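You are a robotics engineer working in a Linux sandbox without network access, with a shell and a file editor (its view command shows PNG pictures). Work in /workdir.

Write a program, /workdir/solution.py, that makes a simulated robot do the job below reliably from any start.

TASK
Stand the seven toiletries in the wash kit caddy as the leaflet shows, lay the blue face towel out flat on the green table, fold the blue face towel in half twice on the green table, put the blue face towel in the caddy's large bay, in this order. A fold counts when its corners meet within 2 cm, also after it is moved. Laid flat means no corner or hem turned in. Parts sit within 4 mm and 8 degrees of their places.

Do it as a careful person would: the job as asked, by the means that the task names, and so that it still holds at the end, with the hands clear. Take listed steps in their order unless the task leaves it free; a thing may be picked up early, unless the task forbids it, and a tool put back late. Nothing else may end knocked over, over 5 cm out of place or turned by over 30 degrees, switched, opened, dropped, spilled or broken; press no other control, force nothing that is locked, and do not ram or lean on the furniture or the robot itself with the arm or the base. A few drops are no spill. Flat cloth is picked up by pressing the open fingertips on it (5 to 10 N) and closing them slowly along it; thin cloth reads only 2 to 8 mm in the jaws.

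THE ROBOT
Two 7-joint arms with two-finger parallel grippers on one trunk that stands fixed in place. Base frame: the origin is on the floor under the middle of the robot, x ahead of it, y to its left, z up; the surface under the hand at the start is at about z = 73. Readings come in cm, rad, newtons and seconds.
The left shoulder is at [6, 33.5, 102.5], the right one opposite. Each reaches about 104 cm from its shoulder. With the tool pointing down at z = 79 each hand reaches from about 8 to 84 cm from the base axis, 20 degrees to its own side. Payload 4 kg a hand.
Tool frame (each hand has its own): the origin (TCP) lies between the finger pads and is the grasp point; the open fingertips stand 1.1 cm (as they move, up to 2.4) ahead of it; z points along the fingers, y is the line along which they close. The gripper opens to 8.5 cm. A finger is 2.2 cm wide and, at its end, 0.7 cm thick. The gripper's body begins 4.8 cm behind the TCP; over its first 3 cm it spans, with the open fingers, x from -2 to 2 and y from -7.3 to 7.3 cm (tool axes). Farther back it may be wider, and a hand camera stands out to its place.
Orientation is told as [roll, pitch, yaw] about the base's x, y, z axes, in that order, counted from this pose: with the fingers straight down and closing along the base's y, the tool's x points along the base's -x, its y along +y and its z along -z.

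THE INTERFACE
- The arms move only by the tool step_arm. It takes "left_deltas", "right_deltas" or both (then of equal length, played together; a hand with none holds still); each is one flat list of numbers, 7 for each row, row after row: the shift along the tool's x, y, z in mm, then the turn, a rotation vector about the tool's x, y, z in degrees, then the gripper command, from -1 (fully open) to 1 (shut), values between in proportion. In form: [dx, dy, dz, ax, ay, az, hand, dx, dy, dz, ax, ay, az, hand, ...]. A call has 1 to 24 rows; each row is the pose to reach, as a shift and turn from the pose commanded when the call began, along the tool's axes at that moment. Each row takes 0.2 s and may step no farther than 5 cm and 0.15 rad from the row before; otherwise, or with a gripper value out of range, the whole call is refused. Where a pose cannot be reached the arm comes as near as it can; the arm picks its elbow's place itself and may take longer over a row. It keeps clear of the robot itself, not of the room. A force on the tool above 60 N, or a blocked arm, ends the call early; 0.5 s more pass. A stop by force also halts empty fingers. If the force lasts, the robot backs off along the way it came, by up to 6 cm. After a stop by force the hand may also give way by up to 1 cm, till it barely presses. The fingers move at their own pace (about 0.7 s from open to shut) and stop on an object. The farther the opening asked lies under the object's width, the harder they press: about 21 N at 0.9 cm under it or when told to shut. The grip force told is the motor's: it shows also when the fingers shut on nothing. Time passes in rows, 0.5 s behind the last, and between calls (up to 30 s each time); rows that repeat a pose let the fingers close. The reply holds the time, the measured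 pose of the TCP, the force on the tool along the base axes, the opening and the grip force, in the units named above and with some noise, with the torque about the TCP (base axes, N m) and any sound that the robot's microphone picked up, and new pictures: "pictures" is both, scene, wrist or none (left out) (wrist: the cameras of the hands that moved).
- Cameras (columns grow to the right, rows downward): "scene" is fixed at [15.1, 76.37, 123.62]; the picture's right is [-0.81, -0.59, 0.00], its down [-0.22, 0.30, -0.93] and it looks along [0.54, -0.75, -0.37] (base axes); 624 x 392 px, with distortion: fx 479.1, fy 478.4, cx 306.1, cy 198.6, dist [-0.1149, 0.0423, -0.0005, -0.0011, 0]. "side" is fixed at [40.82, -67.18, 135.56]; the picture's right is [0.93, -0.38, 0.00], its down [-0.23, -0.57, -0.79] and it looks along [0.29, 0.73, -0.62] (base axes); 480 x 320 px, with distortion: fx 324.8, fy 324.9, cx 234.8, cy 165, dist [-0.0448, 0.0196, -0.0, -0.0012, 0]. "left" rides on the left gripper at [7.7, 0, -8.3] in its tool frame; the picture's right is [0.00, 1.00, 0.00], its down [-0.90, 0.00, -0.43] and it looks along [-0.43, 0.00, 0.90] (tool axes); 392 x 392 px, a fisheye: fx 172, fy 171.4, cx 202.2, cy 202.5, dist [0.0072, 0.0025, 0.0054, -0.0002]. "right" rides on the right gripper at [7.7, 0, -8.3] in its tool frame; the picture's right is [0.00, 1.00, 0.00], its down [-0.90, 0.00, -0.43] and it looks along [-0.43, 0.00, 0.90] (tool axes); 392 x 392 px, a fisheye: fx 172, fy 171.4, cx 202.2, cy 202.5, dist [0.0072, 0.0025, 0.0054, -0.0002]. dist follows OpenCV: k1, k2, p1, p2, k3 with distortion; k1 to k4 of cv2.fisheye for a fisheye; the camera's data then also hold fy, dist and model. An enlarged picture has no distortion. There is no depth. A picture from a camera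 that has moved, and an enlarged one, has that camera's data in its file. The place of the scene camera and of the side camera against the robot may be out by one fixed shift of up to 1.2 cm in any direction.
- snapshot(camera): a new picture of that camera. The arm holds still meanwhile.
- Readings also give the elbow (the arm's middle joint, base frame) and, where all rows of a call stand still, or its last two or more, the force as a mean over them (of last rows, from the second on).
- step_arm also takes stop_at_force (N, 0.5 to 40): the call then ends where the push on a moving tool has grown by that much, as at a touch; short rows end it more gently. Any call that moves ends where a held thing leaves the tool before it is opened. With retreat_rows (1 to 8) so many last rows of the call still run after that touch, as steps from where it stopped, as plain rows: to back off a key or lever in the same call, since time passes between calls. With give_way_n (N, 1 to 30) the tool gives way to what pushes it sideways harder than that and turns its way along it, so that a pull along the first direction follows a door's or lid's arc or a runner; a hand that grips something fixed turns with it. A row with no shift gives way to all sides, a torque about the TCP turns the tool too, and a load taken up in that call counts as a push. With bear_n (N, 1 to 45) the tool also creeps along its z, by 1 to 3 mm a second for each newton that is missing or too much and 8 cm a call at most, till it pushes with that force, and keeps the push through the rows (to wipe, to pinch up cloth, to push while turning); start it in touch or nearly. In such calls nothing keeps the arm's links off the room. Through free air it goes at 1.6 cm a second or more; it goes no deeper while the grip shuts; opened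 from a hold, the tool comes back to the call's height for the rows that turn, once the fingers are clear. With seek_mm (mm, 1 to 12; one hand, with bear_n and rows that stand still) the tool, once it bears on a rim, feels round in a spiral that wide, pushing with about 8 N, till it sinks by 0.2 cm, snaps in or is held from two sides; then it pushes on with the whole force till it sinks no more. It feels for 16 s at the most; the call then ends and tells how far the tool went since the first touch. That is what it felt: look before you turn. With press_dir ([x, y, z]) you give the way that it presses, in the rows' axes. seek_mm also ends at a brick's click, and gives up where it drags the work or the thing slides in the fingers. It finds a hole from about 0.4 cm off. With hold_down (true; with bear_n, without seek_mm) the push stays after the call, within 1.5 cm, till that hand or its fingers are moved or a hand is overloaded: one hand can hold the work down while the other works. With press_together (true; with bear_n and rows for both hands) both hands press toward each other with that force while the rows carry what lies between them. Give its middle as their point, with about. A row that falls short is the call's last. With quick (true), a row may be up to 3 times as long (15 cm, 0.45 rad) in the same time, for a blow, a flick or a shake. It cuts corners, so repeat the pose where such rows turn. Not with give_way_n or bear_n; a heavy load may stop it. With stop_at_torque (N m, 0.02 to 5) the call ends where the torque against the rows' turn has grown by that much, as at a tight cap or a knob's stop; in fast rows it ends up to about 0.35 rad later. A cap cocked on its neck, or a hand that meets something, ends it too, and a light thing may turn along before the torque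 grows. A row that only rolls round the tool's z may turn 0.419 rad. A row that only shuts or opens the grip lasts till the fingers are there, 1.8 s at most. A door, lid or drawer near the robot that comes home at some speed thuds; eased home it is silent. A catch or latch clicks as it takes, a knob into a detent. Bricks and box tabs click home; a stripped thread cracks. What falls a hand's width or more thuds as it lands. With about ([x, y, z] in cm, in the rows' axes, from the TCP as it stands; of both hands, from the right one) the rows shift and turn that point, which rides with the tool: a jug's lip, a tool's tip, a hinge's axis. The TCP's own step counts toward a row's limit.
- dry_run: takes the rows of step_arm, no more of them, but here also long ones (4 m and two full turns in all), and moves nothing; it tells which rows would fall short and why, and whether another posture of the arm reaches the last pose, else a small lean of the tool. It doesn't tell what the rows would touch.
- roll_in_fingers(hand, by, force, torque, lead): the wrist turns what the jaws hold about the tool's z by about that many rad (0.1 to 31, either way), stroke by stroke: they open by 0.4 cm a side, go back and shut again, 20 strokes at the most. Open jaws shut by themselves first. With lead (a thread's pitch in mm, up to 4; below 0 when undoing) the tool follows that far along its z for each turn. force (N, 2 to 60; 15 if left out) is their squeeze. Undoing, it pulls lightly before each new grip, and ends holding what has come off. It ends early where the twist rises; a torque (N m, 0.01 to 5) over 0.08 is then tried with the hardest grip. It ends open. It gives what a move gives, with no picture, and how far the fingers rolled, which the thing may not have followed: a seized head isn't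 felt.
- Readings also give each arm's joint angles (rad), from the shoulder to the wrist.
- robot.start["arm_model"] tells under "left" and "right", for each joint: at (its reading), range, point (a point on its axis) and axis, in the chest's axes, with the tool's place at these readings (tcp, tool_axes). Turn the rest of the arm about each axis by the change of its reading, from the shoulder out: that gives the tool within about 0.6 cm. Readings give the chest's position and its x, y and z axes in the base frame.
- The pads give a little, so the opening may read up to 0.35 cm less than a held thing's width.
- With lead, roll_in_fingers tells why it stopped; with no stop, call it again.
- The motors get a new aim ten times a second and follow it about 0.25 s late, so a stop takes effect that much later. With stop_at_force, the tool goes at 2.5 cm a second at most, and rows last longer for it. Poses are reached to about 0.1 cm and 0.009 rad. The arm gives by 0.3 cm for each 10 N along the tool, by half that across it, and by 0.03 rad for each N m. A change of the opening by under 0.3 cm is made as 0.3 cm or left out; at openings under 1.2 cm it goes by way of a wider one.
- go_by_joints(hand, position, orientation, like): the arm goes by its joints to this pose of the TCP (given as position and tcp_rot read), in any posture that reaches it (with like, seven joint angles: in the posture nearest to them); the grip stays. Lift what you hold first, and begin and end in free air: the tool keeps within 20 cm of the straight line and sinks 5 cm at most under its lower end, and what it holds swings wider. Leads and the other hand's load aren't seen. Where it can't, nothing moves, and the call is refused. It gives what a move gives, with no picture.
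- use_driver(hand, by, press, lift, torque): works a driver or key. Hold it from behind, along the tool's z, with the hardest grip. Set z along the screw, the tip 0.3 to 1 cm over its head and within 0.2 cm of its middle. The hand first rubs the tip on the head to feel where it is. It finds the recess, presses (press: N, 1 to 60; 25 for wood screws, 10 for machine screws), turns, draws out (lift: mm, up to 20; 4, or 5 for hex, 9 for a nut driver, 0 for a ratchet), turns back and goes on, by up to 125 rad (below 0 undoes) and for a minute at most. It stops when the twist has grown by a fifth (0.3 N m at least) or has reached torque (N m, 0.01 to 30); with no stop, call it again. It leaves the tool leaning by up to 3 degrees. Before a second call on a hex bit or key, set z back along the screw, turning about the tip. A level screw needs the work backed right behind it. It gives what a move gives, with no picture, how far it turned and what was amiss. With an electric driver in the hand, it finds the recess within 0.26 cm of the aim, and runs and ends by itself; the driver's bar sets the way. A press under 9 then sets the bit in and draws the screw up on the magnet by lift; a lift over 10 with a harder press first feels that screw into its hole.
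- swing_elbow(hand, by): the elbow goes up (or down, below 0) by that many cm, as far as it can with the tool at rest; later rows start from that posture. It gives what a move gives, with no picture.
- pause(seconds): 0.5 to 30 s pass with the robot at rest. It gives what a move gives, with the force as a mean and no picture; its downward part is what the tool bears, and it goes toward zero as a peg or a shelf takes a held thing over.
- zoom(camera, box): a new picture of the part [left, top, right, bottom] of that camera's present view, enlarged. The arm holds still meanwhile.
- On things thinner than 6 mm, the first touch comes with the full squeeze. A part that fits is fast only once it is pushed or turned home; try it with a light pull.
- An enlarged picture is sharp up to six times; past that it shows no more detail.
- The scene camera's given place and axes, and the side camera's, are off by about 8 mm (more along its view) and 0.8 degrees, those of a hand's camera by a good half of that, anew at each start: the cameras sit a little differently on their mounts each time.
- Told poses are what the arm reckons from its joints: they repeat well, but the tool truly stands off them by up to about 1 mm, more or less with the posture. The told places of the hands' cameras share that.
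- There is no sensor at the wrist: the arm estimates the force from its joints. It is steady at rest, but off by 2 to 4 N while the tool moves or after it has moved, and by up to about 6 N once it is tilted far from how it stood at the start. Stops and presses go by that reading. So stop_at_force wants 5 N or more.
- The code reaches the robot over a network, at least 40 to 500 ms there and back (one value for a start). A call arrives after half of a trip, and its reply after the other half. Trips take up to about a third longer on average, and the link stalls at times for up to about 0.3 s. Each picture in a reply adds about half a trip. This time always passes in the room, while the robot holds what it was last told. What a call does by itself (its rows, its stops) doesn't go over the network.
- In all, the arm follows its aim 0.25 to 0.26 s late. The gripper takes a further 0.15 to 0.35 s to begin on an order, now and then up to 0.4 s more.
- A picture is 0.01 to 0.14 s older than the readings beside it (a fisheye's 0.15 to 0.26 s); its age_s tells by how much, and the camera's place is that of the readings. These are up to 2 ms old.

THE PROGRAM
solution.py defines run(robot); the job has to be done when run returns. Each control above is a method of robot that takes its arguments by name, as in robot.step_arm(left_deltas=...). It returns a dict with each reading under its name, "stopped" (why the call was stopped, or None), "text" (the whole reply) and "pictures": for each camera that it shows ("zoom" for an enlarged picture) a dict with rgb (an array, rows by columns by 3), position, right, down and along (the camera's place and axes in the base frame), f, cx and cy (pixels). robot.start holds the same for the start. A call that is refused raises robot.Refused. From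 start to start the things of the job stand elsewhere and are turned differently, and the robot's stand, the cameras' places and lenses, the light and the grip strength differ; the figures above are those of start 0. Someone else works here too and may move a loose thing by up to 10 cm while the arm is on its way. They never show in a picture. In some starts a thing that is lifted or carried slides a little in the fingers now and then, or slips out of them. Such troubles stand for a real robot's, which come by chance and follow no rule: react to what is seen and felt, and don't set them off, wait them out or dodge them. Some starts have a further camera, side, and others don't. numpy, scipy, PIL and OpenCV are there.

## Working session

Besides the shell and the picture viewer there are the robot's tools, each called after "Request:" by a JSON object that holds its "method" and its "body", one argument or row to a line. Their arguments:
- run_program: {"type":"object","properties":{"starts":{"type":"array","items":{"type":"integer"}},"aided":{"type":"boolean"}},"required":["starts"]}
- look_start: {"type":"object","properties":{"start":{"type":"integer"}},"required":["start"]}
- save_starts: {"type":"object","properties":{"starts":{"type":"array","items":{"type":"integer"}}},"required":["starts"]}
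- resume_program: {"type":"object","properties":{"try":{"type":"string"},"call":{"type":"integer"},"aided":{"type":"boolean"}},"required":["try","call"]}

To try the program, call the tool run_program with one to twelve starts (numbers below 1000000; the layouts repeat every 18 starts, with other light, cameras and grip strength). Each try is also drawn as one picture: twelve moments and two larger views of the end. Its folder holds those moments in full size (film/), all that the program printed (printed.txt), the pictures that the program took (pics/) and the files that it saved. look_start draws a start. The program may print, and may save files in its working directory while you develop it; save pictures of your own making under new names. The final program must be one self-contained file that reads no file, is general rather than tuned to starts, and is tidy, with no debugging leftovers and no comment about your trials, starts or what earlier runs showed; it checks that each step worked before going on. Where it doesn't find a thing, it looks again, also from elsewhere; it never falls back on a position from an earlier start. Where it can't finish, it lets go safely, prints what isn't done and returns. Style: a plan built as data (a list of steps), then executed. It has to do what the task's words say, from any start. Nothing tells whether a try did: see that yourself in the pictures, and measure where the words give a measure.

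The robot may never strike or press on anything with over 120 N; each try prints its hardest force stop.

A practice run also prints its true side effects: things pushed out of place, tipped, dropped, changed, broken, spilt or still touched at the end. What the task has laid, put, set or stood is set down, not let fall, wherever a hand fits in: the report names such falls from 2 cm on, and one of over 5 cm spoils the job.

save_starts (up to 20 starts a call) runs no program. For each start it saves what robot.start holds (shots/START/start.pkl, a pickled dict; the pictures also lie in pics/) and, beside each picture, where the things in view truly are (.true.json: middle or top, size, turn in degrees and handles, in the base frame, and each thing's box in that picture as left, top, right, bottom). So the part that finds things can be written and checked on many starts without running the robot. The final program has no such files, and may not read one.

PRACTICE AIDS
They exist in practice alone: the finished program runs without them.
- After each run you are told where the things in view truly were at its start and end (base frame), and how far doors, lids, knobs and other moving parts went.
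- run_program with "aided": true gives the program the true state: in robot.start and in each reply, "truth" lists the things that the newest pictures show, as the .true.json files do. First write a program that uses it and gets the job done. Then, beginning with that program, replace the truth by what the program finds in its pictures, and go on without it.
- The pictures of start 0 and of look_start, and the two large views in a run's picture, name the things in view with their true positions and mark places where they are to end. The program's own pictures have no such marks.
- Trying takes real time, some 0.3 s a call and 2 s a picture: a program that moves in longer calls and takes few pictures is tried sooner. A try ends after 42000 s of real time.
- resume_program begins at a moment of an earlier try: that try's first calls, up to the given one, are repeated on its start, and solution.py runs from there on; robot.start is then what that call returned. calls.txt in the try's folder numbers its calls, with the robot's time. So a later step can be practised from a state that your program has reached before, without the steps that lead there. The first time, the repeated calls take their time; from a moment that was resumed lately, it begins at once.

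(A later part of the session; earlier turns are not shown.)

Request:
{"method": "run_program", "body": {
  "starts": [300,301,302,303,304,305,306,307,308,309,310,311],
  "aided": false
}}

```text
start 300: the program ran to its end; ended at 630 s after 422 calls; force stops 0; side effects: none; picture: runs/022_start300/film.png
truly, at the start (base frame, cm): wash kit caddy middle [70.7, -20.6, 74.2], turned -95.0 degrees; shampoo bottle middle [50.1, -27.7, 77.4], turned 172.0 degrees; cologne bottle middle [44.5, -20.1, 77.4], turned 46.0 degrees; mouthwash bottle middle [49.6, -36.7, 76.9], turned -169.0 degrees; lotion bottle middle [73.1, -37.5, 77.0], turned -122.0 degrees; soap box middle [50.0, 2.0, 76.6], turned -40.0 degrees; toothpaste box middle [56.2, -35.9, 78.2], turned -63.0 degrees; talc box middle [50.7, -7.1, 76.8], turned 101.0 degrees; blue face towel middle [68.5, 6.0, 74.8], its own corners [[67.3, 8.1, 73.3], [59.0, 3.1, 74.2], [73.2, -7.2, 73.3], [79.7, 16.7, 73.5]], 43% lying open; green table top [74.7, 27.0, 73.0], turned -90.0 degrees; caddy's large bay top [75.5, -21.1, 73.4], turned -95.0 degrees; red plug middle [54.2, -47.2, 73.5], turned 0.0 degrees; orange plug middle [49.6, -47.2, 73.5], turned 0.0 degrees; price block middle [46.2, 25.0, 75.0], turned -90.0 degrees; green plug middle [45.2, -47.1, 73.6], turned 0.0 degrees; blue plug middle [58.7, -58.6, 73.6], turned 0.0 degrees
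truly, at the end (base frame, cm): wash kit caddy middle [70.7, -20.6, 74.2], turned -95.0 degrees; shampoo bottle middle [64.5, -13.5, 77.8], turned 169.0 degrees; cologne bottle middle [64.0, -17.8, 77.8], turned 43.0 degrees; mouthwash bottle middle [63.7, -22.4, 77.3], turned -119.0 degrees; lotion bottle middle [63.2, -26.7, 77.4], turned -125.0 degrees; soap box middle [59.2, -14.0, 77.0], turned 85.0 degrees; toothpaste box middle [58.6, -20.2, 78.6], turned -95.0 degrees; talc box middle [58.1, -25.5, 77.2], turned 85.0 degrees; blue face towel middle [75.7, -21.0, 75.0], its own corners [[81.4, -29.0, 73.7], [81.0, -28.2, 73.7], [81.4, -27.2, 73.7], [81.5, -28.4, 75.3]], 26% lying open; green table top [74.7, 27.0, 73.0], turned -90.0 degrees; caddy's large bay top [75.5, -21.1, 73.4], turned -95.0 degrees; wash kit leaflet middle [97.3, -16.7, 86.3], turned -91.0 degrees; red plug middle [54.2, -47.2, 73.5], turned 0.0 degrees; orange plug middle [49.6, -47.2, 73.5], turned 0.0 degrees; yellow t-shirt middle [61.9, 48.0, 75.2], its own corners (two of the hem, then the upper outer ends) [[56.9, 45.6, 73.3], [62.3, 48.6, 73.2], [65.1, 41.8, 73.1], [57.5, 59.5, 73.1]], the middle of its top edge [66.4, 51.5, 73.2], 22% lying open; green plug middle [45.2, -47.1, 73.6], turned 0.0 degrees
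lay the towel out flat: the check failed
all steps are done

start 301: the program ran to its end; ended at 633 s after 407 calls; force stops 0; side effects: none; picture: runs/022_start301/film.png
truly, at the start (base frame, cm): wash kit caddy middle [58.3, -17.0, 74.2], turned -90.0 degrees; shampoo bottle middle [35.5, -17.2, 77.4], turned 69.0 degrees; cologne bottle middle [35.9, -27.2, 77.4], turned -114.0 degrees; mouthwash bottle middle [63.0, -34.3, 76.9], turned 104.0 degrees; lotion bottle middle [56.6, -31.7, 77.0], turned 16.0 degrees; soap box middle [48.7, -1.5, 76.6], turned 179.0 degrees; toothpaste box middle [39.1, 5.0, 78.2], turned 166.0 degrees; talc box middle [40.0, -10.5, 76.8], turned 120.0 degrees; blue face towel middle [56.7, 13.3, 74.9], its own corners [[55.7, 14.7, 73.3], [47.4, 8.4, 74.5], [65.0, 1.4, 73.3], [65.0, 25.3, 73.6]], 41% lying open; green table top [64.7, 32.0, 73.0], turned -90.0 degrees; caddy's large bay top [63.1, -17.0, 73.4], turned -90.0 degrees; price block middle [36.2, 30.0, 75.0], turned -90.0 degrees; red plug middle [44.2, -42.2, 73.5], turned 0.0 degrees; yellow t-shirt middle [51.9, 53.0, 75.2], its own corners (two of the hem, then the upper outer ends) [[46.9, 50.7, 73.3], [52.3, 53.6, 73.2], [55.1, 46.8, 73.1], [47.5, 64.5, 73.1]], the middle of its top edge [56.4, 56.5, 73.2], 22% lying open; orange plug middle [39.6, -42.2, 73.5], turned 0.0 degrees; wash kit leaflet middle [85.4, -12.8, 86.3], turned -86.0 degrees
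truly, at the end (base frame, cm): wash kit caddy middle [58.3, -17.0, 74.2], turned -90.0 degrees; shampoo bottle middle [51.4, -10.4, 77.8], turned 71.0 degrees; cologne bottle middle [51.3, -14.9, 77.8], turned -112.0 degrees; mouthwash bottle middle [51.4, -19.4, 77.3], turned 76.0 degrees; lotion bottle middle [51.4, -23.9, 77.4], turned 18.0 degrees; soap box middle [46.1, -11.4, 77.0], turned -90.0 degrees; toothpaste box middle [46.2, -17.7, 78.6], turned -90.0 degrees; talc box middle [46.1, -23.0, 77.2], turned 90.0 degrees; blue face towel middle [62.8, -16.7, 74.8], its own corners [[68.9, -24.7, 74.8], [68.6, -24.9, 74.0], [68.7, -24.1, 73.7], [68.1, -23.4, 76.0]], 26% lying open; green table top [64.7, 32.0, 73.0], turned -90.0 degrees; caddy's large bay top [63.1, -17.0, 73.4], turned -90.0 degrees; wash kit leaflet middle [85.4, -12.8, 86.3], turned -86.0 degrees; yellow t-shirt middle [51.9, 53.0, 75.2], its own corners (two of the hem, then the upper outer ends) [[46.9, 50.7, 73.3], [52.3, 53.6, 73.2], [55.1, 46.8, 73.1], [47.5, 64.5, 73.1]], the middle of its top edge [56.4, 56.5, 73.2], 22% lying open; red plug middle [44.2, -42.2, 73.5], turned 0.0 degrees; price block middle [36.2, 30.0, 75.0], turned -90.0 degrees; orange plug middle [39.6, -42.2, 73.5], turned 0.0 degrees
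lay the towel out flat: the check failed
all steps are done

start 302: the program ran to its end; ended at 770 s after 457 calls; force stops 0; side effects: none; picture: runs/022_start302/film.png
truly, at the start (base frame, cm): wash kit caddy middle [62.3, -31.4, 74.2], turned -84.0 degrees; shampoo bottle middle [63.0, -46.4, 77.4], turned -129.0 degrees; cologne bottle middle [37.8, -42.1, 77.4], turned -38.0 degrees; mouthwash bottle middle [54.7, -46.5, 76.9], turned -90.0 degrees; lotion bottle middle [47.2, -48.5, 77.0], turned -78.0 degrees; soap box middle [43.2, -40.9, 76.6], turned -88.0 degrees; toothpaste box middle [42.2, -26.6, 78.2], turned -71.0 degrees; talc box middle [43.3, -14.2, 76.8], turned -74.0 degrees; blue face towel middle [61.1, 1.4, 74.8], its own corners [[60.8, 4.1, 73.3], [50.3, -5.6, 75.0], [62.6, -10.8, 73.3], [71.9, 11.3, 73.3]], 42% lying open; green table top [69.7, 17.0, 73.0], turned -90.0 degrees; caddy's large bay top [67.1, -30.9, 73.4], turned -84.0 degrees; orange plug middle [44.6, -57.2, 73.5], turned 0.0 degrees; price block middle [41.2, 15.0, 75.0], turned -90.0 degrees; green plug middle [40.2, -57.1, 73.6], turned 0.0 degrees; red plug middle [49.2, -57.2, 73.5], turned 0.0 degrees; blue plug middle [53.7, -68.6, 73.6], turned 0.0 degrees
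truly, at the end (base frame, cm): wash kit caddy middle [62.3, -31.4, 74.2], turned -84.0 degrees; shampoo bottle middle [54.8, -25.7, 77.8], turned -166.0 degrees; cologne bottle middle [55.3, -30.1, 77.8], turned 37.0 degrees; mouthwash bottle middle [55.7, -34.6, 77.3], turned -59.0 degrees; lotion bottle middle [56.2, -38.8, 77.4], turned -74.0 degrees; soap box middle [49.6, -27.1, 77.0], turned 96.0 degrees; toothpaste box middle [50.3, -33.3, 78.6], turned -84.0 degrees; talc box middle [50.9, -38.7, 77.2], turned -84.0 degrees; blue face towel middle [67.1, -30.8, 74.8], its own corners [[73.8, -38.4, 74.5], [73.3, -38.2, 74.0], [73.6, -37.4, 73.7], [73.5, -37.2, 75.7]], 26% lying open; green table top [69.7, 17.0, 73.0], turned -90.0 degrees; caddy's large bay top [67.1, -30.9, 73.4], turned -84.0 degrees; wash kit leaflet middle [91.0, -29.1, 86.3], turned -91.0 degrees; red plug middle [49.2, -57.2, 73.5], turned 0.0 degrees; orange plug middle [44.6, -57.2, 73.5], turned 0.0 degrees; red dish middle [42.9, 72.0, 73.7], turned -90.0 degrees; green plug middle [40.2, -57.1, 73.6], turned 0.0 degrees
stand the soap box in the caddy: the soap box slipped out of the fingers
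lay the towel out flat: the check failed
all steps are done

start 303: the program ran to its end; ended at 736 s after 415 calls; force stops 0; side effects: none; picture: runs/022_start303/film.png
truly, at the start (base frame, cm): wash kit caddy middle [63.6, -19.8, 74.2], turned -90.0 degrees; shampoo bottle middle [44.2, -37.2, 77.4], turned 152.0 degrees; cologne bottle middle [53.1, -33.8, 77.4], turned -17.0 degrees; mouthwash bottle middle [58.9, -34.1, 76.9], turned -23.0 degrees; lotion bottle middle [69.9, -34.0, 77.0], turned -171.0 degrees; soap box middle [44.1, -8.4, 76.6], turned -68.0 degrees; toothpaste box middle [43.3, 5.6, 78.2], turned 28.0 degrees; talc box middle [43.9, -0.5, 76.8], turned 169.0 degrees; blue face towel middle [60.7, 12.1, 74.8], its own corners [[59.9, 13.9, 73.3], [51.7, 7.4, 75.4], [69.7, 1.1, 73.3], [66.8, 26.3, 73.6]], 44% lying open; green table top [69.7, 27.0, 73.0], turned -90.0 degrees; caddy's large bay top [68.4, -19.8, 73.4], turned -90.0 degrees; price block middle [41.2, 25.0, 75.0], turned -90.0 degrees; red plug middle [49.2, -47.2, 73.5], turned 0.0 degrees; orange plug middle [44.6, -47.2, 73.5], turned 0.0 degrees; green plug middle [40.2, -47.1, 73.6], turned 0.0 degrees
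truly, at the end (base frame, cm): wash kit caddy middle [63.6, -19.8, 74.2], turned -90.0 degrees; shampoo bottle middle [56.7, -13.2, 77.8], turned 169.0 degrees; cologne bottle middle [56.7, -17.7, 77.8], turned -74.0 degrees; mouthwash bottle middle [56.7, -22.2, 77.3], turned -20.0 degrees; lotion bottle middle [56.8, -26.8, 77.4], turned -169.0 degrees; soap box middle [51.4, -14.2, 77.0], turned -90.0 degrees; toothpaste box middle [51.4, -20.5, 78.6], turned 90.0 degrees; talc box middle [51.6, -25.8, 77.2], turned 90.0 degrees; blue face towel middle [68.5, -19.6, 74.9], its own corners [[74.5, -27.8, 74.5], [74.4, -27.1, 74.1], [74.3, -26.5, 73.7], [74.3, -26.5, 75.9]], 26% lying open; green table top [69.7, 27.0, 73.0], turned -90.0 degrees; caddy's large bay top [68.4, -19.8, 73.4], turned -90.0 degrees; wash kit leaflet middle [91.1, -13.1, 86.3], turned -90.0 degrees; yellow t-shirt middle [56.9, 48.0, 75.2], its own corners (two of the hem, then the upper outer ends) [[51.9, 45.6, 73.3], [57.3, 48.6, 73.2], [60.1, 41.8, 73.1], [52.5, 59.5, 73.1]], the middle of its top edge [61.4, 51.5, 73.2], 22% lying open; red plug middle [49.2, -47.2, 73.5], turned 0.0 degrees; orange plug middle [44.6, -47.2, 73.5], turned 0.0 degrees; green plug middle [40.2, -47.1, 73.6], turned 0.0 degrees
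lay the towel out flat: the check failed
all steps are done

start 304: the program ran to its end; ended at 600 s after 403 calls; force stops 0; side effects: none; picture: runs/022_start304/film.png
truly, at the start (base frame, cm): wash kit caddy middle [63.7, -26.0, 74.2], turned -89.0 degrees; shampoo bottle middle [42.2, -27.5, 77.4], turned 37.0 degrees; cologne bottle middle [48.6, -40.3, 77.4], turned 114.0 degrees; mouthwash bottle middle [59.6, -40.8, 76.9], turned -61.0 degrees; lotion bottle middle [70.3, -40.3, 77.0], turned 5.0 degrees; soap box middle [42.3, -16.4, 76.6], turned 85.0 degrees; toothpaste box middle [40.8, -33.6, 78.2], turned 6.0 degrees; talc box middle [46.6, 1.3, 76.8], turned 51.0 degrees; blue face towel middle [62.4, 3.3, 74.8], its own corners [[61.7, 6.0, 73.3], [52.0, -4.2, 75.0], [64.9, -8.7, 73.3], [72.3, 14.2, 73.3]], 42% lying open; green table top [69.7, 22.0, 73.0], turned -90.0 degrees; caddy's large bay top [68.5, -25.9, 73.4], turned -89.0 degrees; price block middle [41.2, 20.0, 75.0], turned -90.0 degrees; orange plug middle [44.6, -52.2, 73.5], turned 0.0 degrees; red plug middle [49.2, -52.2, 73.5], turned 0.0 degrees; green plug middle [40.2, -52.1, 73.6], turned 0.0 degrees
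truly, at the end (base frame, cm): wash kit caddy middle [63.7, -26.0, 74.2], turned -89.0 degrees; shampoo bottle middle [56.7, -19.4, 77.8], turned 18.0 degrees; cologne bottle middle [56.8, -24.0, 77.8], turned 117.0 degrees; mouthwash bottle middle [56.8, -28.4, 77.3], turned -58.0 degrees; lotion bottle middle [56.8, -32.8, 77.4], turned 8.0 degrees; soap box middle [51.5, -20.5, 77.0], turned 91.0 degrees; toothpaste box middle [51.7, -26.8, 78.6], turned 90.0 degrees; talc box middle [51.6, -32.2, 77.2], turned 91.0 degrees; blue face towel middle [68.6, -26.2, 74.9], its own corners [[74.0, -34.8, 74.0], [73.6, -33.9, 73.8], [74.0, -32.9, 73.7], [74.0, -33.7, 75.8]], 26% lying open; green table top [69.7, 22.0, 73.0], turned -90.0 degrees; caddy's large bay top [68.5, -25.9, 73.4], turned -89.0 degrees; wash kit leaflet middle [91.5, -22.6, 86.3], turned -86.0 degrees; red plug middle [49.2, -52.2, 73.5], turned 0.0 degrees; yellow t-shirt middle [56.9, 43.0, 75.2], its own corners (two of the hem, then the upper outer ends) [[51.9, 40.6, 73.3], [57.3, 43.6, 73.2], [60.1, 36.8, 73.1], [52.5, 54.5, 73.1]], the middle of its top edge [61.4, 46.5, 73.2], 22% lying open; orange plug middle [44.6, -52.2, 73.5], turned 0.0 degrees; green plug middle [40.2, -52.1, 73.6], turned 0.0 degrees
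lay the towel out flat: the check failed
all steps are done

start 305: the program ran to its end; ended at 612 s after 422 calls; force stops 0; side effects: none; picture: runs/022_start305/film.png
truly, at the start (base frame, cm): wash kit caddy middle [63.8, -21.6, 74.2], turned -90.0 degrees; shampoo bottle middle [56.5, -36.6, 77.4], turned 20.0 degrees; cologne bottle middle [67.0, -38.2, 77.4], turned -80.0 degrees; mouthwash bottle middle [49.2, -36.7, 76.9], turned 108.0 degrees; lotion bottle middle [40.0, -28.8, 77.0], turned 52.0 degrees; soap box middle [43.5, -19.6, 76.6], turned -162.0 degrees; toothpaste box middle [38.7, -12.3, 78.2], turned -129.0 degrees; talc box middle [42.3, -36.1, 76.8], turned 139.0 degrees; blue face towel middle [57.6, 12.8, 74.8], its own corners [[56.6, 14.1, 73.3], [48.4, 7.2, 75.2], [66.1, 1.6, 73.3], [64.0, 26.6, 73.4]], 42% lying open; green table top [69.7, 27.0, 73.0], turned -90.0 degrees; caddy's large bay top [68.6, -21.5, 73.4], turned -90.0 degrees; price block middle [41.2, 25.0, 75.0], turned -90.0 degrees; red plug middle [49.2, -47.2, 73.5], turned 0.0 degrees; orange plug middle [44.6, -47.2, 73.5], turned 0.0 degrees; green plug middle [40.2, -47.1, 73.6], turned 0.0 degrees; yellow t-shirt middle [56.9, 48.0, 75.2], its own corners (two of the hem, then the upper outer ends) [[51.9, 45.6, 73.3], [57.3, 48.6, 73.2], [60.1, 41.8, 73.1], [52.5, 59.5, 73.1]], the middle of its top edge [61.4, 51.5, 73.2], 22% lying open
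truly, at the end (base frame, cm): wash kit caddy middle [63.8, -21.5, 74.2], turned -90.0 degrees; shampoo bottle middle [56.9, -15.0, 77.8], turned -30.0 degrees; cologne bottle middle [57.0, -19.5, 77.8], turned -78.0 degrees; mouthwash bottle middle [56.9, -24.0, 77.3], turned 66.0 degrees; lotion bottle middle [57.0, -28.3, 77.4], turned 70.0 degrees; soap box middle [51.6, -16.1, 77.0], turned -89.0 degrees; toothpaste box middle [51.7, -22.3, 78.6], turned -90.0 degrees; talc box middle [51.8, -27.6, 77.2], turned -89.0 degrees; blue face towel middle [68.4, -21.8, 74.9], its own corners [[74.7, -29.3, 74.8], [74.4, -29.1, 74.2], [74.1, -29.3, 73.7], [74.2, -28.5, 75.8]], 25% lying open; green table top [69.7, 27.0, 73.0], turned -90.0 degrees; caddy's large bay top [68.6, -21.5, 73.4], turned -90.0 degrees; wash kit leaflet middle [91.5, -18.1, 86.3], turned -94.0 degrees; red plug middle [49.2, -47.2, 73.5], turned 0.0 degrees; yellow t-shirt middle [56.9, 48.0, 75.2], its own corners (two of the hem, then the upper outer ends) [[51.9, 45.6, 73.3], [57.3, 48.6, 73.2], [60.1, 41.8, 73.1], [52.5, 59.5, 73.1]], the middle of its top edge [61.4, 51.5, 73.2], 22% lying open; orange plug middle [44.6, -47.2, 73.5], turned 0.0 degrees; green plug middle [40.2, -47.1, 73.6], turned 0.0 degrees
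lay the towel out flat: the check failed
all steps are done

start 306: the program ran to its end; ended at 838 s after 477 calls; force stops 0; side effects: none; picture: runs/022_start306/film.png
truly, at the start (base frame, cm): wash kit caddy middle [68.3, -17.0, 74.2], turned -90.0 degrees; shampoo bottle middle [42.0, -16.0, 77.4], turned -10.0 degrees; cologne bottle middle [73.1, -32.0, 77.4], turned 170.0 degrees; mouthwash bottle middle [41.9, -29.4, 76.9], turned -152.0 degrees; lotion bottle middle [61.0, -31.9, 77.0], turned 88.0 degrees; soap box middle [48.8, -13.9, 76.6], turned -121.0 degrees; toothpaste box middle [50.9, -31.6, 78.2], turned -32.0 degrees; talc box middle [51.5, 11.9, 76.8], turned 148.0 degrees; blue face towel middle [67.7, 12.7, 74.7], its own corners [[66.6, 15.3, 73.3], [58.6, 10.3, 76.1], [74.8, 0.6, 73.3], [75.7, 25.5, 73.6]], 44% lying open; green table top [74.7, 32.0, 73.0], turned -90.0 degrees; caddy's large bay top [73.1, -17.0, 73.4], turned -90.0 degrees; price block middle [46.2, 30.0, 75.0], turned -90.0 degrees; green plug middle [45.2, -42.1, 73.6], turned 0.0 degrees; orange plug middle [49.6, -42.2, 73.5], turned 0.0 degrees; red plug middle [54.2, -42.2, 73.5], turned 0.0 degrees
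truly, at the end (base frame, cm): wash kit caddy middle [68.3, -17.0, 74.2], turned -90.0 degrees; shampoo bottle middle [61.4, -10.4, 77.8], turned 22.0 degrees; cologne bottle middle [61.4, -14.8, 77.8], turned 169.0 degrees; mouthwash bottle middle [61.4, -19.4, 77.3], turned -180.0 degrees; lotion bottle middle [61.4, -23.8, 77.4], turned 84.0 degrees; soap box middle [56.2, -11.5, 77.0], turned -90.0 degrees; toothpaste box middle [56.2, -17.6, 78.6], turned -90.0 degrees; talc box middle [56.2, -22.9, 77.2], turned -90.0 degrees; blue face towel middle [72.8, -17.1, 74.8], its own corners [[80.1, -23.8, 74.7], [79.9, -23.7, 74.0], [79.8, -22.9, 73.7], [80.1, -22.7, 75.9]], 26% lying open; green table top [74.7, 32.0, 73.0], turned -90.0 degrees; caddy's large bay top [73.1, -17.0, 73.4], turned -90.0 degrees; wash kit leaflet middle [94.3, -13.4, 86.3], turned -92.0 degrees; red plug middle [54.2, -42.2, 73.5], turned 0.0 degrees; orange plug middle [49.6, -42.2, 73.5], turned 0.0 degrees; price block middle [46.2, 30.0, 75.0], turned -90.0 degrees; green plug middle [45.2, -42.1, 73.6], turned 0.0 degrees
stand the soap box in the caddy: the soap box slipped out of the fingers
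stand the talc box in the caddy: the talc box has moved
lay the towel out flat: the check failed
all steps are done

start 307: the program ran to its end; ended at 680 s after 411 calls; force stops 0; side effects: none; picture: runs/022_start307/film.png
truly, at the start (base frame, cm): wash kit caddy middle [58.5, -25.0, 74.2], turned -88.0 degrees; shampoo bottle middle [43.1, -8.9, 77.4], turned 22.0 degrees; cologne bottle middle [40.9, -37.6, 77.4], turned -180.0 degrees; mouthwash bottle middle [32.7, -29.9, 76.9], turned 74.0 degrees; lotion bottle middle [62.6, -39.0, 77.0], turned -101.0 degrees; soap box middle [36.2, -21.7, 76.6], turned 105.0 degrees; toothpaste box middle [39.1, -33.3, 78.2], turned 0.0 degrees; talc box middle [36.3, -10.1, 76.8], turned 173.0 degrees; blue face towel middle [56.9, 11.9, 74.8], its own corners [[56.1, 13.5, 73.3], [47.5, 7.4, 75.3], [64.4, 0.3, 73.3], [64.8, 24.4, 73.5]], 41% lying open; green table top [64.7, 27.0, 73.0], turned -90.0 degrees; caddy's large bay top [63.3, -24.8, 73.4], turned -88.0 degrees; red plug middle [44.2, -47.2, 73.5], turned 0.0 degrees; orange plug middle [39.6, -47.2, 73.5], turned 0.0 degrees; green plug middle [35.2, -47.1, 73.6], turned 0.0 degrees; price block middle [36.2, 25.0, 75.0], turned -90.0 degrees; blue plug middle [48.7, -58.6, 73.6], turned 0.0 degrees
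truly, at the end (base frame, cm): wash kit caddy middle [58.5, -25.0, 74.2], turned -88.0 degrees; shampoo bottle middle [51.4, -18.6, 77.8], turned 63.0 degrees; cologne bottle middle [51.5, -23.1, 77.8], turned 176.0 degrees; mouthwash bottle middle [51.7, -27.6, 77.3], turned 68.0 degrees; lotion bottle middle [51.9, -32.0, 77.4], turned -105.0 degrees; soap box middle [46.2, -19.8, 77.0], turned 92.0 degrees; toothpaste box middle [46.5, -26.0, 78.6], turned 92.0 degrees; talc box middle [46.6, -31.4, 77.2], turned -88.0 degrees; blue face towel middle [63.0, -24.5, 74.9], its own corners [[69.5, -32.5, 74.5], [69.1, -31.9, 74.1], [69.3, -31.2, 73.7], [69.1, -31.2, 75.9]], 26% lying open; green table top [64.7, 27.0, 73.0], turned -90.0 degrees; caddy's large bay top [63.3, -24.8, 73.4], turned -88.0 degrees; wash kit leaflet middle [84.6, -19.5, 86.3], turned -90.0 degrees; red plug middle [44.2, -47.2, 73.5], turned 0.0 degrees; yellow t-shirt middle [51.9, 48.0, 75.2], its own corners (two of the hem, then the upper outer ends) [[46.9, 45.7, 73.3], [52.3, 48.6, 73.2], [55.1, 41.8, 73.1], [47.5, 59.5, 73.1]], the middle of its top edge [56.4, 51.5, 73.2], 22% lying open; orange plug middle [39.6, -47.2, 73.5], turned 0.0 degrees; green plug middle [35.2, -47.1, 73.6], turned 0.0 degrees
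lay the towel out flat: the check failed
all steps are done

start 308: the program ran to its end; ended at 718 s after 380 calls; force stops 0; side effects: none; picture: runs/022_start308/film.png
truly, at the start (base frame, cm): wash kit caddy middle [57.4, -16.0, 74.2], turned -89.0 degrees; shampoo bottle middle [40.8, -1.1, 77.4], turned 1.0 degrees; cologne bottle middle [39.0, -16.7, 77.4], turned 36.0 degrees; mouthwash bottle middle [64.3, -30.3, 76.9], turned -156.0 degrees; lotion bottle middle [37.6, -29.9, 77.0], turned -138.0 degrees; soap box middle [37.1, -9.7, 76.6], turned -42.0 degrees; toothpaste box middle [41.5, 5.9, 78.2], turned -48.0 degrees; talc box middle [37.5, -23.3, 76.8], turned 70.0 degrees; blue face towel middle [53.6, 15.2, 74.7], its own corners [[52.5, 16.9, 73.3], [43.3, 11.5, 75.1], [60.1, 2.4, 73.3], [63.2, 27.4, 73.5]], 44% lying open; green table top [64.7, 32.0, 73.0], turned -90.0 degrees; caddy's large bay top [62.2, -15.9, 73.4], turned -89.0 degrees; price block middle [36.2, 30.0, 75.0], turned -90.0 degrees; red plug middle [44.2, -42.2, 73.5], turned 0.0 degrees; orange plug middle [39.6, -42.2, 73.5], turned 0.0 degrees; wash kit leaflet middle [84.8, -13.8, 86.3], turned -89.0 degrees; green plug middle [35.2, -42.1, 73.6], turned 0.0 degrees
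truly, at the end (base frame, cm): wash kit caddy middle [57.4, -16.0, 74.2], turned -89.0 degrees; shampoo bottle middle [50.5, -9.4, 77.8], turned 5.0 degrees; cologne bottle middle [50.5, -14.0, 77.8], turned 16.0 degrees; mouthwash bottle middle [50.6, -18.5, 77.3], turned -153.0 degrees; lotion bottle middle [50.6, -22.9, 77.4], turned -136.0 degrees; soap box middle [45.2, -10.6, 77.0], turned 91.0 degrees; toothpaste box middle [45.3, -16.8, 78.6], turned -89.0 degrees; talc box middle [45.4, -22.2, 77.2], turned 91.0 degrees; blue face towel middle [62.6, -16.2, 74.7], its own corners [[68.9, -23.8, 74.6], [68.8, -23.8, 74.0], [69.0, -23.0, 73.7], [69.0, -22.5, 76.0]], 26% lying open; green table top [64.7, 32.0, 73.0], turned -90.0 degrees; caddy's large bay top [62.2, -15.9, 73.4], turned -89.0 degrees; wash kit leaflet middle [84.8, -13.8, 86.3], turned -89.0 degrees; yellow t-shirt middle [51.9, 53.0, 75.2], its own corners (two of the hem, then the upper outer ends) [[46.9, 50.7, 73.3], [52.3, 53.6, 73.2], [55.1, 46.8, 73.1], [47.5, 64.5, 73.1]], the middle of its top edge [56.4, 56.5, 73.2], 22% lying open; red plug middle [44.2, -42.2, 73.5], turned 0.0 degrees; price block middle [36.2, 30.0, 75.0], turned -90.0 degrees; orange plug middle [39.6, -42.2, 73.5], turned 0.0 degrees
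all steps are done

start 309: the program ran to its end; ended at 644 s after 398 calls; force stops 0; side effects: none; picture: runs/022_start309/film.png
truly, at the start (base frame, cm): wash kit caddy middle [58.4, -29.1, 74.2], turned -93.0 degrees; shampoo bottle middle [68.4, -43.4, 77.4], turned -44.0 degrees; cologne bottle middle [44.8, -13.1, 77.4], turned 26.0 degrees; mouthwash bottle middle [38.1, -22.8, 76.9], turned -10.0 degrees; lotion bottle middle [32.4, -44.2, 77.0], turned -16.0 degrees; soap box middle [33.1, -13.0, 76.6], turned 93.0 degrees; toothpaste box middle [34.6, -36.3, 78.2], turned -118.0 degrees; talc box middle [40.7, 2.2, 76.8], turned -25.0 degrees; blue face towel middle [59.9, 7.0, 74.7], its own corners [[59.0, 8.7, 73.3], [49.3, 3.5, 74.7], [66.5, -6.6, 73.3], [70.2, 18.6, 73.5]], 46% lying open; green table top [64.7, 22.0, 73.0], turned -90.0 degrees; caddy's large bay top [63.2, -29.4, 73.4], turned -93.0 degrees; price block middle [36.2, 20.0, 75.0], turned -90.0 degrees; red plug middle [44.2, -52.2, 73.5], turned 0.0 degrees; orange plug middle [39.6, -52.2, 73.5], turned 0.0 degrees; green plug middle [35.2, -52.1, 73.6], turned 0.0 degrees; blue plug middle [48.7, -63.6, 73.6], turned 0.0 degrees
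truly, at the end (base frame, cm): wash kit caddy middle [58.5, -29.1, 74.2], turned -93.0 degrees; shampoo bottle middle [51.9, -22.1, 77.8], turned -45.0 degrees; cologne bottle middle [51.6, -26.6, 77.8], turned 25.0 degrees; mouthwash bottle middle [51.4, -31.1, 77.3], turned -12.0 degrees; lotion bottle middle [51.2, -35.4, 77.4], turned -18.0 degrees; soap box middle [46.7, -22.7, 77.0], turned 87.0 degrees; toothpaste box middle [46.3, -29.0, 78.6], turned -94.0 degrees; talc box middle [45.9, -34.3, 77.2], turned 87.0 degrees; blue face towel middle [63.2, -29.5, 74.9], its own corners [[68.2, -38.5, 74.3], [68.2, -37.7, 74.0], [68.1, -36.7, 73.7], [68.5, -37.3, 75.8]], 26% lying open; green table top [64.7, 22.0, 73.0], turned -90.0 degrees; caddy's large bay top [63.2, -29.4, 73.4], turned -93.0 degrees; red plug middle [44.2, -52.2, 73.5], turned 0.0 degrees; yellow t-shirt middle [51.9, 43.0, 75.2], its own corners (two of the hem, then the upper outer ends) [[46.9, 40.7, 73.3], [52.3, 43.6, 73.2], [55.1, 36.8, 73.1], [47.5, 54.5, 73.1]], the middle of its top edge [56.4, 46.5, 73.2], 22% lying open; orange plug middle [39.6, -52.2, 73.5], turned 0.0 degrees; wash kit leaflet middle [86.8, -20.3, 86.3], turned -94.0 degrees; green plug middle [35.2, -52.1, 73.6], turned 0.0 degrees
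all steps are done

start 310: the program ran to its end; ended at 643 s after 404 calls; force stops 0; side effects: none; picture: runs/022_start310/film.png
truly, at the start (base frame, cm): wash kit caddy middle [63.4, -25.8, 74.2], turned -93.0 degrees; shampoo bottle middle [44.3, -26.0, 77.4], turned 79.0 degrees; cologne bottle middle [38.0, -29.1, 77.4], turned -10.0 degrees; mouthwash bottle middle [73.7, -42.8, 76.9], turned 171.0 degrees; lotion bottle middle [50.5, -39.9, 77.0], turned -23.0 degrees; soap box middle [41.3, -14.3, 76.6], turned -92.0 degrees; toothpaste box middle [41.9, -38.9, 78.2], turned -3.0 degrees; talc box middle [46.0, 1.6, 76.8], turned -122.0 degrees; blue face towel middle [59.4, 6.2, 74.7], its own corners [[58.2, 8.5, 73.3], [49.3, 1.5, 76.8], [62.3, -6.4, 73.3], [70.0, 17.3, 73.5]], 43% lying open; green table top [69.7, 22.0, 73.0], turned -90.0 degrees; caddy's large bay top [68.2, -26.1, 73.4], turned -93.0 degrees; price block middle [41.2, 20.0, 75.0], turned -90.0 degrees; red plug middle [49.2, -52.2, 73.5], turned 0.0 degrees; orange plug middle [44.6, -52.2, 73.5], turned 0.0 degrees; green plug middle [40.2, -52.1, 73.6], turned 0.0 degrees; yellow t-shirt middle [56.9, 43.0, 75.2], its own corners (two of the hem, then the upper outer ends) [[51.9, 40.6, 73.3], [57.3, 43.6, 73.2], [60.1, 36.8, 73.1], [52.5, 54.5, 73.1]], the middle of its top edge [61.4, 46.5, 73.2], 22% lying open
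truly, at the end (base frame, cm): wash kit caddy middle [63.5, -25.8, 74.2], turned -93.0 degrees; shampoo bottle middle [56.9, -18.9, 77.8], turned 99.0 degrees; cologne bottle middle [56.8, -23.3, 77.8], turned -12.0 degrees; mouthwash bottle middle [56.3, -27.9, 77.3], turned 170.0 degrees; lotion bottle middle [56.2, -32.3, 77.4], turned -54.0 degrees; soap box middle [51.7, -19.5, 77.0], turned -93.0 degrees; toothpaste box middle [51.3, -25.8, 78.6], turned 87.0 degrees; talc box middle [51.0, -31.3, 77.2], turned -93.0 degrees; blue face towel middle [68.2, -26.2, 74.8], its own corners [[73.9, -34.5, 74.5], [74.0, -34.0, 74.1], [74.0, -33.3, 73.7], [73.7, -33.3, 75.6]], 26% lying open; green table top [69.7, 22.0, 73.0], turned -90.0 degrees; caddy's large bay top [68.2, -26.1, 73.4], turned -93.0 degrees; wash kit leaflet middle [91.6, -19.9, 86.3], turned -90.0 degrees; red plug middle [49.2, -52.2, 73.5], turned 0.0 degrees; orange plug middle [44.6, -52.2, 73.5], turned 0.0 degrees; yellow t-shirt middle [56.9, 43.0, 75.2], its own corners (two of the hem, then the upper outer ends) [[51.9, 40.6, 73.3], [57.3, 43.6, 73.2], [60.1, 36.8, 73.1], [52.5, 54.5, 73.1]], the middle of its top edge [61.4, 46.5, 73.2], 22% lying open; green plug middle [40.2, -52.1, 73.6], turned 0.0 degrees
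lay the towel out flat: the check failed
all steps are done

start 311: the program ran to its end; ended at 653 s after 422 calls; force stops 0; side effects: none; picture: runs/022_start311/film.png
truly, at the start (base frame, cm): wash kit caddy middle [58.3, -27.0, 74.2], turned -90.0 degrees; shampoo bottle middle [36.6, -33.6, 77.4], turned -1.0 degrees; cologne bottle middle [44.3, -41.9, 77.4], turned 39.0 degrees; mouthwash bottle middle [67.0, -42.8, 76.9], turned 49.0 degrees; lotion bottle middle [37.2, -41.5, 77.0], turned -69.0 degrees; soap box middle [35.0, -5.3, 76.6], turned 148.0 degrees; toothpaste box middle [36.0, -16.1, 78.2], turned -170.0 degrees; talc box middle [50.7, -42.9, 76.8], turned 161.0 degrees; blue face towel middle [52.0, 4.5, 74.8], its own corners [[51.5, 6.2, 73.3], [43.2, 0.3, 75.7], [60.4, -6.6, 73.3], [57.8, 18.4, 73.5]], 43% lying open; green table top [64.7, 22.0, 73.0], turned -90.0 degrees; caddy's large bay top [63.1, -27.0, 73.4], turned -90.0 degrees; price block middle [36.2, 20.0, 75.0], turned -90.0 degrees; red plug middle [44.2, -52.2, 73.5], turned 0.0 degrees; orange plug middle [39.6, -52.2, 73.5], turned 0.0 degrees; green plug middle [35.2, -52.1, 73.6], turned 0.0 degrees
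truly, at the end (base frame, cm): wash kit caddy middle [58.3, -27.0, 74.2], turned -90.0 degrees; shampoo bottle middle [51.4, -20.4, 77.8], turned 8.0 degrees; cologne bottle middle [51.4, -24.8, 77.8], turned -4.0 degrees; mouthwash bottle middle [51.4, -29.5, 77.3], turned 51.0 degrees; lotion bottle middle [51.4, -33.8, 77.4], turned -66.0 degrees; soap box middle [46.2, -21.4, 77.0], turned -90.0 degrees; toothpaste box middle [46.3, -27.5, 78.6], turned -90.0 degrees; talc box middle [46.1, -33.0, 77.2], turned -90.0 degrees; blue face towel middle [62.9, -27.4, 74.8], its own corners [[69.4, -34.5, 74.7], [68.6, -35.1, 74.0], [69.1, -34.3, 73.7], [69.3, -33.9, 76.0]], 26% lying open; green table top [64.7, 22.0, 73.0], turned -90.0 degrees; caddy's large bay top [63.1, -27.0, 73.4], turned -90.0 degrees; wash kit leaflet middle [84.8, -23.7, 86.3], turned -89.0 degrees; yellow t-shirt middle [51.9, 43.0, 75.2], its own corners (two of the hem, then the upper outer ends) [[46.9, 40.7, 73.3], [52.3, 43.6, 73.2], [55.1, 36.8, 73.1], [47.5, 54.5, 73.1]], the middle of its top edge [56.4, 46.5, 73.2], 22% lying open; red plug middle [44.2, -52.2, 73.5], turned 0.0 degrees; orange plug middle [39.6, -52.2, 73.5], turned 0.0 degrees; green plug middle [35.2, -52.1, 73.6], turned 0.0 degrees
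lay the towel out flat: the check failed
all steps are done
```

```bash
cd /workdir; cp solution.py dev/final_022.py; ls runs/022_start300 runs/022_start300/film; ls runs/022_start300/pics | wc -l; for s in 282 283 284 285; do echo == $s; grep '^TOWEL' runs/019_start$s/log.txt | cut -c1-150; done
```

```text
runs/022_start300:
calls.txt
film
film.png
pics
printed.txt
solution.py

runs/022_start300/film:
00_0s.png
01_29s.png
02_67s.png
03_104s.png
04_134s.png
05_167s.png
06_212s.png
07_268s.png
08_335s.png
09_425s.png
10_528s.png
11_630s.png
174
== 282
TOWEL  find_towel c2 [73.2 -7.2 73.3] d0 [-5.9 15.3  0. ] d1 [-14.2  10.3   0.9] d3 [ 6.5 23.9  0.2] top 78.6 open 0.43 quad [  6.5  23.9  -8.7  22.  
TOWEL  lay_out c2 [81.  -4.6 73.3] d0 [-26.6  28.8   0.4] d1 [-26.1   0.6   0.2] d3 [ 1.8 28.   0.6] top 74.8 open 0.97 quad [  0.    0.    1.8  28.  
TOWEL  lay_out c2 [80.1 -4.7 73.3] d0 [-27.8  28.    0.3] d1 [-28.4   0.3   0.1] d3 [ 0.7 28.4  0.6] top 73.9 open 0.99 quad [  0.    0.    0.7  28.4 
TOWEL hang fold_away c2 [79.7 -4.9 73.3] d0 [-1.7 27.4  1.1] d1 [-2.7 -0.1  2.7] d3 [ 1.3 28.2  0.6] top 76.0 open 0.52 quad [  1.3  28.2 -12.1  28.9 
TOWEL  fold_away c2 [81.3 -4.9 73.3] d0 [ 0.2 27.2  1.3] d1 [-0.2 -0.7  1. ] d3 [-0.1 28.3  0.4] top 74.9 open 0.5 quad [ -0.2  -0.7  -0.1  28.3 -13.7
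TOWEL hang fold_across c2 [81.3 -4.7 73.3] d0 [-0.8  2.3  5.8] d1 [-0.2 -0.7  1. ] d3 [-2.7  6.5  2.7] top 79.1 open 0.25 quad [ -0.2  -0.7   0.1  13.
TOWEL  fold_across c2 [81.4 -5.  73.3] d0 [-0.4 -0.9  1.1] d1 [-0.2 -0.7  0.5] d3 [-0.7 -0.4  1.8] top 76.0 open 0.26 quad [ -0.4  -0.9   0.   13.6 -1
TOWEL hang put_in_bay c2 [81.1  0.  88.6] d0 [-0.8 -0.5  1.2] d1 [-0.7 -0.2  0.6] d3 [-0.9  1.   4.8] top 93.4 open 0.12 quad [  1.7   4.4 -12.1   5.2
TOWEL hang put_in_bay c2 [ 81.  -25.9  74.9] d0 [-0.2 -0.3  1.3] d1 [-0.1  0.   0.7] d3 [0.4 0.7 4.6] top 79.8 open 0.22 quad [  1.8  10.8 -12.2  12.6
TOWEL hang put_in_bay c2 [ 81.2 -28.3  73.7] d0 [0.  1.1 4.3] d1 [-0.1  1.   3.6] d3 [0.  2.  5.3] top 79.3 open 0.24 quad [  1.7  13.3 -12.3  15.  -1
TOWEL bay lies_in_bay c2 [ 81.2 -28.3  73.7] d0 [-0.1 -0.5  1. ] d1 [-0.3 -0.9  0.3] d3 [-0.1 -0.1  1.9] top 77.8 open 0.25 quad [  1.7  13.3 -12.3  1
== 283
TOWEL  find_towel c2 [65.   1.4 73.3] d0 [-9.3 13.3  0. ] d1 [-17.6   7.    1.2] d3 [ 0.  23.9  0.3] top 78.6 open 0.41 quad [  1.7  21.6 -13.6  19.2 
TOWEL  lay_out c2 [69.9 -2.2 73.3] d0 [-25.6  31.7   0.3] d1 [-27.5   3.4   0.1] d3 [ 2.4 27.8  0.4] top 73.8 open 0.99 quad [  2.4  27.8 -25.6  31.7 
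TOWEL  lay_out c2 [68.7 -2.6 73.3] d0 [-27.5  29.3   0. ] d1 [-28.5   1.    0. ] d3 [ 1.1 28.3  0.4] top 73.7 open 1.0 quad [  1.1  28.3 -27.5  29.3 -
TOWEL hang fold_away c2 [69.3 -2.5 73.3] d0 [-2.4 27.6  1.2] d1 [-3.2 -0.8  1.2] d3 [-0.1 28.5  0.4] top 75.7 open 0.51 quad [  0.    0.   -0.1  28.5 
TOWEL  fold_away c2 [69.6 -2.4 73.3] d0 [ 0.8 27.5  1.2] d1 [-0.2 -0.9  1.2] d3 [-0.3 28.4  0.3] top 74.9 open 0.51 quad [  0.8  27.5 -13.2  28.6 -14.
TOWEL hang fold_across c2 [69.6 -2.1 73.3] d0 [-0.6  0.7  4.4] d1 [-0.2 -0.8  1.1] d3 [-2.2  5.   2.9] top 78.7 open 0.25 quad [  0.2  13.2 -13.9  13.
TOWEL  fold_across c2 [69.5 -2.3 73.3] d0 [-0.2 -0.9  1.2] d1 [-0.1 -0.8  0.6] d3 [-1.3 -0.6  1.8] top 76.1 open 0.26 quad [  0.3  13.3 -13.8  13.8 -1
TOWEL hang put_in_bay c2 [68.8  2.8 88.2] d0 [-0.8 -0.5  1.4] d1 [-0.5 -0.5  0.4] d3 [-0.8  0.6  4.5] top 93.0 open 0.11 quad [  1.2   0.6   1.4   4.5
TOWEL hang put_in_bay c2 [ 68.9 -21.6  75.2] d0 [-0.9 -0.6  1.5] d1 [-0.4 -0.3  0.2] d3 [-0.7  0.   4.3] top 79.8 open 0.22 quad [  1.7  10.5 -12.1  1
TOWEL hang put_in_bay c2 [ 69.3 -24.1  73.7] d0 [-0.2  2.1  5.2] d1 [-0.1  1.5  4.3] d3 [-1.1  2.9  5.8] top 79.7 open 0.24 quad [  1.3  13.  -12.5  1
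TOWEL bay lies_in_bay c2 [ 69.4 -24.2  73.7] d0 [-0.5 -0.8  0.9] d1 [-0.5 -1.1  0.2] d3 [-1.3 -0.3  1.7] top 77.4 open 0.26 quad [  1.2  13.1 -12.6  1
== 284
TOWEL  find_towel c2 [ 62.6 -10.8  73.3] d0 [-1.8 14.9  0. ] d1 [-12.3   5.2   1.7] d3 [ 9.3 22.1  0. ] top 78.2 open 0.42 quad [ 11.2  18.4  -3.7  19
TOWEL  lay_out c2 [ 76.1 -14.8  73.3] d0 [-24.2  31.7   0.5] d1 [-25.6   3.3   0.1] d3 [ 1.  28.3  0.4] top 75.7 open 0.91 quad [  1.   28.3 -24.2  31
TOWEL  lay_out c2 [ 74.6 -15.9  73.3] d0 [-27.6  29.5   0. ] d1 [-28.6   1.2   0. ] d3 [ 1.1 28.4  0.4] top 73.8 open 1.0 quad [  1.1  28.4 -27.6  29.
TOWEL hang fold_away c2 [ 75.  -15.7  73.8] d0 [-2.1 27.5  0.5] d1 [-2.9 -0.6  0.6] d3 [ 0.4 28.3 -0.3] top 75.9 open 0.5 quad [  0.    0.    0.4  28.
TOWEL  fold_away c2 [ 75.4 -15.9  73.3] d0 [ 1.  27.5  1.2] d1 [-0.3 -0.5  1.8] d3 [ 0.1 28.5  0.3] top 75.1 open 0.51 quad [  0.1  28.5 -13.   28.7 -
TOWEL hang fold_across c2 [ 75.4 -16.1  73.3] d0 [-1.2  1.8  6.2] d1 [-0.3 -0.5  1.6] d3 [-3.3  6.1  2.7] top 79.5 open 0.26 quad [  0.6  13.3 -13.5  
TOWEL  fold_across c2 [ 75.4 -16.3  73.3] d0 [-0.3 -1.5  1.3] d1 [-0.1 -0.6  0.6] d3 [-0.9 -1.   2. ] top 76.1 open 0.26 quad [  0.6  13.2 -13.5  13.5
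TOWEL hang put_in_bay c2 [ 75.2 -11.2  88.3] d0 [-0.6 -0.5  0.9] d1 [-0.2 -0.1  0.7] d3 [-0.8  0.6  4.8] top 93.1 open 0.12 quad [  1.1   4.4 -12.8   
TOWEL hang put_in_bay c2 [ 73.8 -34.4  75.1] d0 [-0.5 -0.7  0.7] d1 [-0.2 -0.2  0.5] d3 [-0.8 -0.4  4.8] top 80.0 open 0.21 quad [ -0.5  -0.7   0.2   
TOWEL hang put_in_bay c2 [ 74.  -37.7  73.7] d0 [-0.1  1.3  4.8] d1 [-0.1  1.5  3.9] d3 [-0.6  2.2  5.8] top 79.8 open 0.24 quad [  0.    0.    0.   1
TOWEL bay lies_in_bay c2 [ 74.2 -37.8  73.7] d0 [-0.1 -0.5  1. ] d1 [-0.3 -0.8  0.3] d3 [-0.7 -0.2  1.9] top 77.6 open 0.25 quad [ -0.3  -0.8  -0.2  1
== 285
TOWEL  find_towel c2 [69.7  1.1 73.3] d0 [-9.8 12.8  0. ] d1 [-18.    6.3   2.1] d3 [-2.9 25.2  0.3] top 78.3 open 0.44 quad [ -0.4  22.4 -15.6  17.6 
TOWEL  lay_out c2 [76.4 -4.3 73.3] d0 [-26.3  29.5   0.3] d1 [-27.9   1.1   0.1] d3 [ 1.3 28.5  0. ] top 74.4 open 0.99 quad [  1.3  28.5 -26.3  29.5 
TOWEL hang fold_away c2 [77.1 -4.2 73.3] d0 [-2.5 27.7  1.9] d1 [-3.3 -0.8  1.4] d3 [ 0.9 28.4  0. ] top 75.8 open 0.51 quad [  0.9  28.4 -12.9  28.6 
TOWEL  fold_away c2 [78.  -4.1 73.3] d0 [ 0.2 27.5  0.9] d1 [-0.2 -0.8  1.4] d3 [ 0.  28.3  0. ] top 74.8 open 0.5 quad [ -0.2  -0.8   0.   28.3 -14. 
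TOWEL hang fold_across c2 [78.  -3.8 73.3] d0 [-0.7  2.5  5.8] d1 [-0.2 -0.8  1.3] d3 [-2.4  6.2  2.5] top 79.1 open 0.25 quad [ -0.2  -0.8  -0.1  13.
TOWEL  fold_across c2 [78.  -4.  73.3] d0 [-0.3 -1.5  1.5] d1 [ 0.  -0.9  0.6] d3 [-0.4 -0.6  2.3] top 76.3 open 0.26 quad [ -0.3  -1.5  -0.1  13.4 -1
TOWEL hang put_in_bay c2 [77.7  1.  88.9] d0 [-0.8 -0.7  0.5] d1 [-0.3 -0.4  0.3] d3 [-1.4  2.1  5. ] top 93.9 open 0.11 quad [  1.7   3.8 -12.2   4.4
TOWEL hang put_in_bay c2 [ 75.2 -23.6  75.1] d0 [-0.7 -0.8  0.6] d1 [-0.3 -0.4  0.4] d3 [-1.1  1.9  5.7] top 80.8 open 0.21 quad [ -0.3  -0.4   0.4  1
TOWEL hang put_in_bay c2 [ 75.1 -27.3  73.7] d0 [-0.4  1.2  4.4] d1 [-0.1  1.7  3.8] d3 [-0.2  4.1  7. ] top 80.7 open 0.24 quad [  0.    0.    0.5  1
TOWEL bay lies_in_bay c2 [ 75.2 -27.4  73.7] d0 [-0.1 -0.7  1. ] d1 [ 0.1 -0.5  0.5] d3 [0.  0.6 2.2] top 77.5 open 0.25 quad [  0.1  -0.5   0.4  13.9
```

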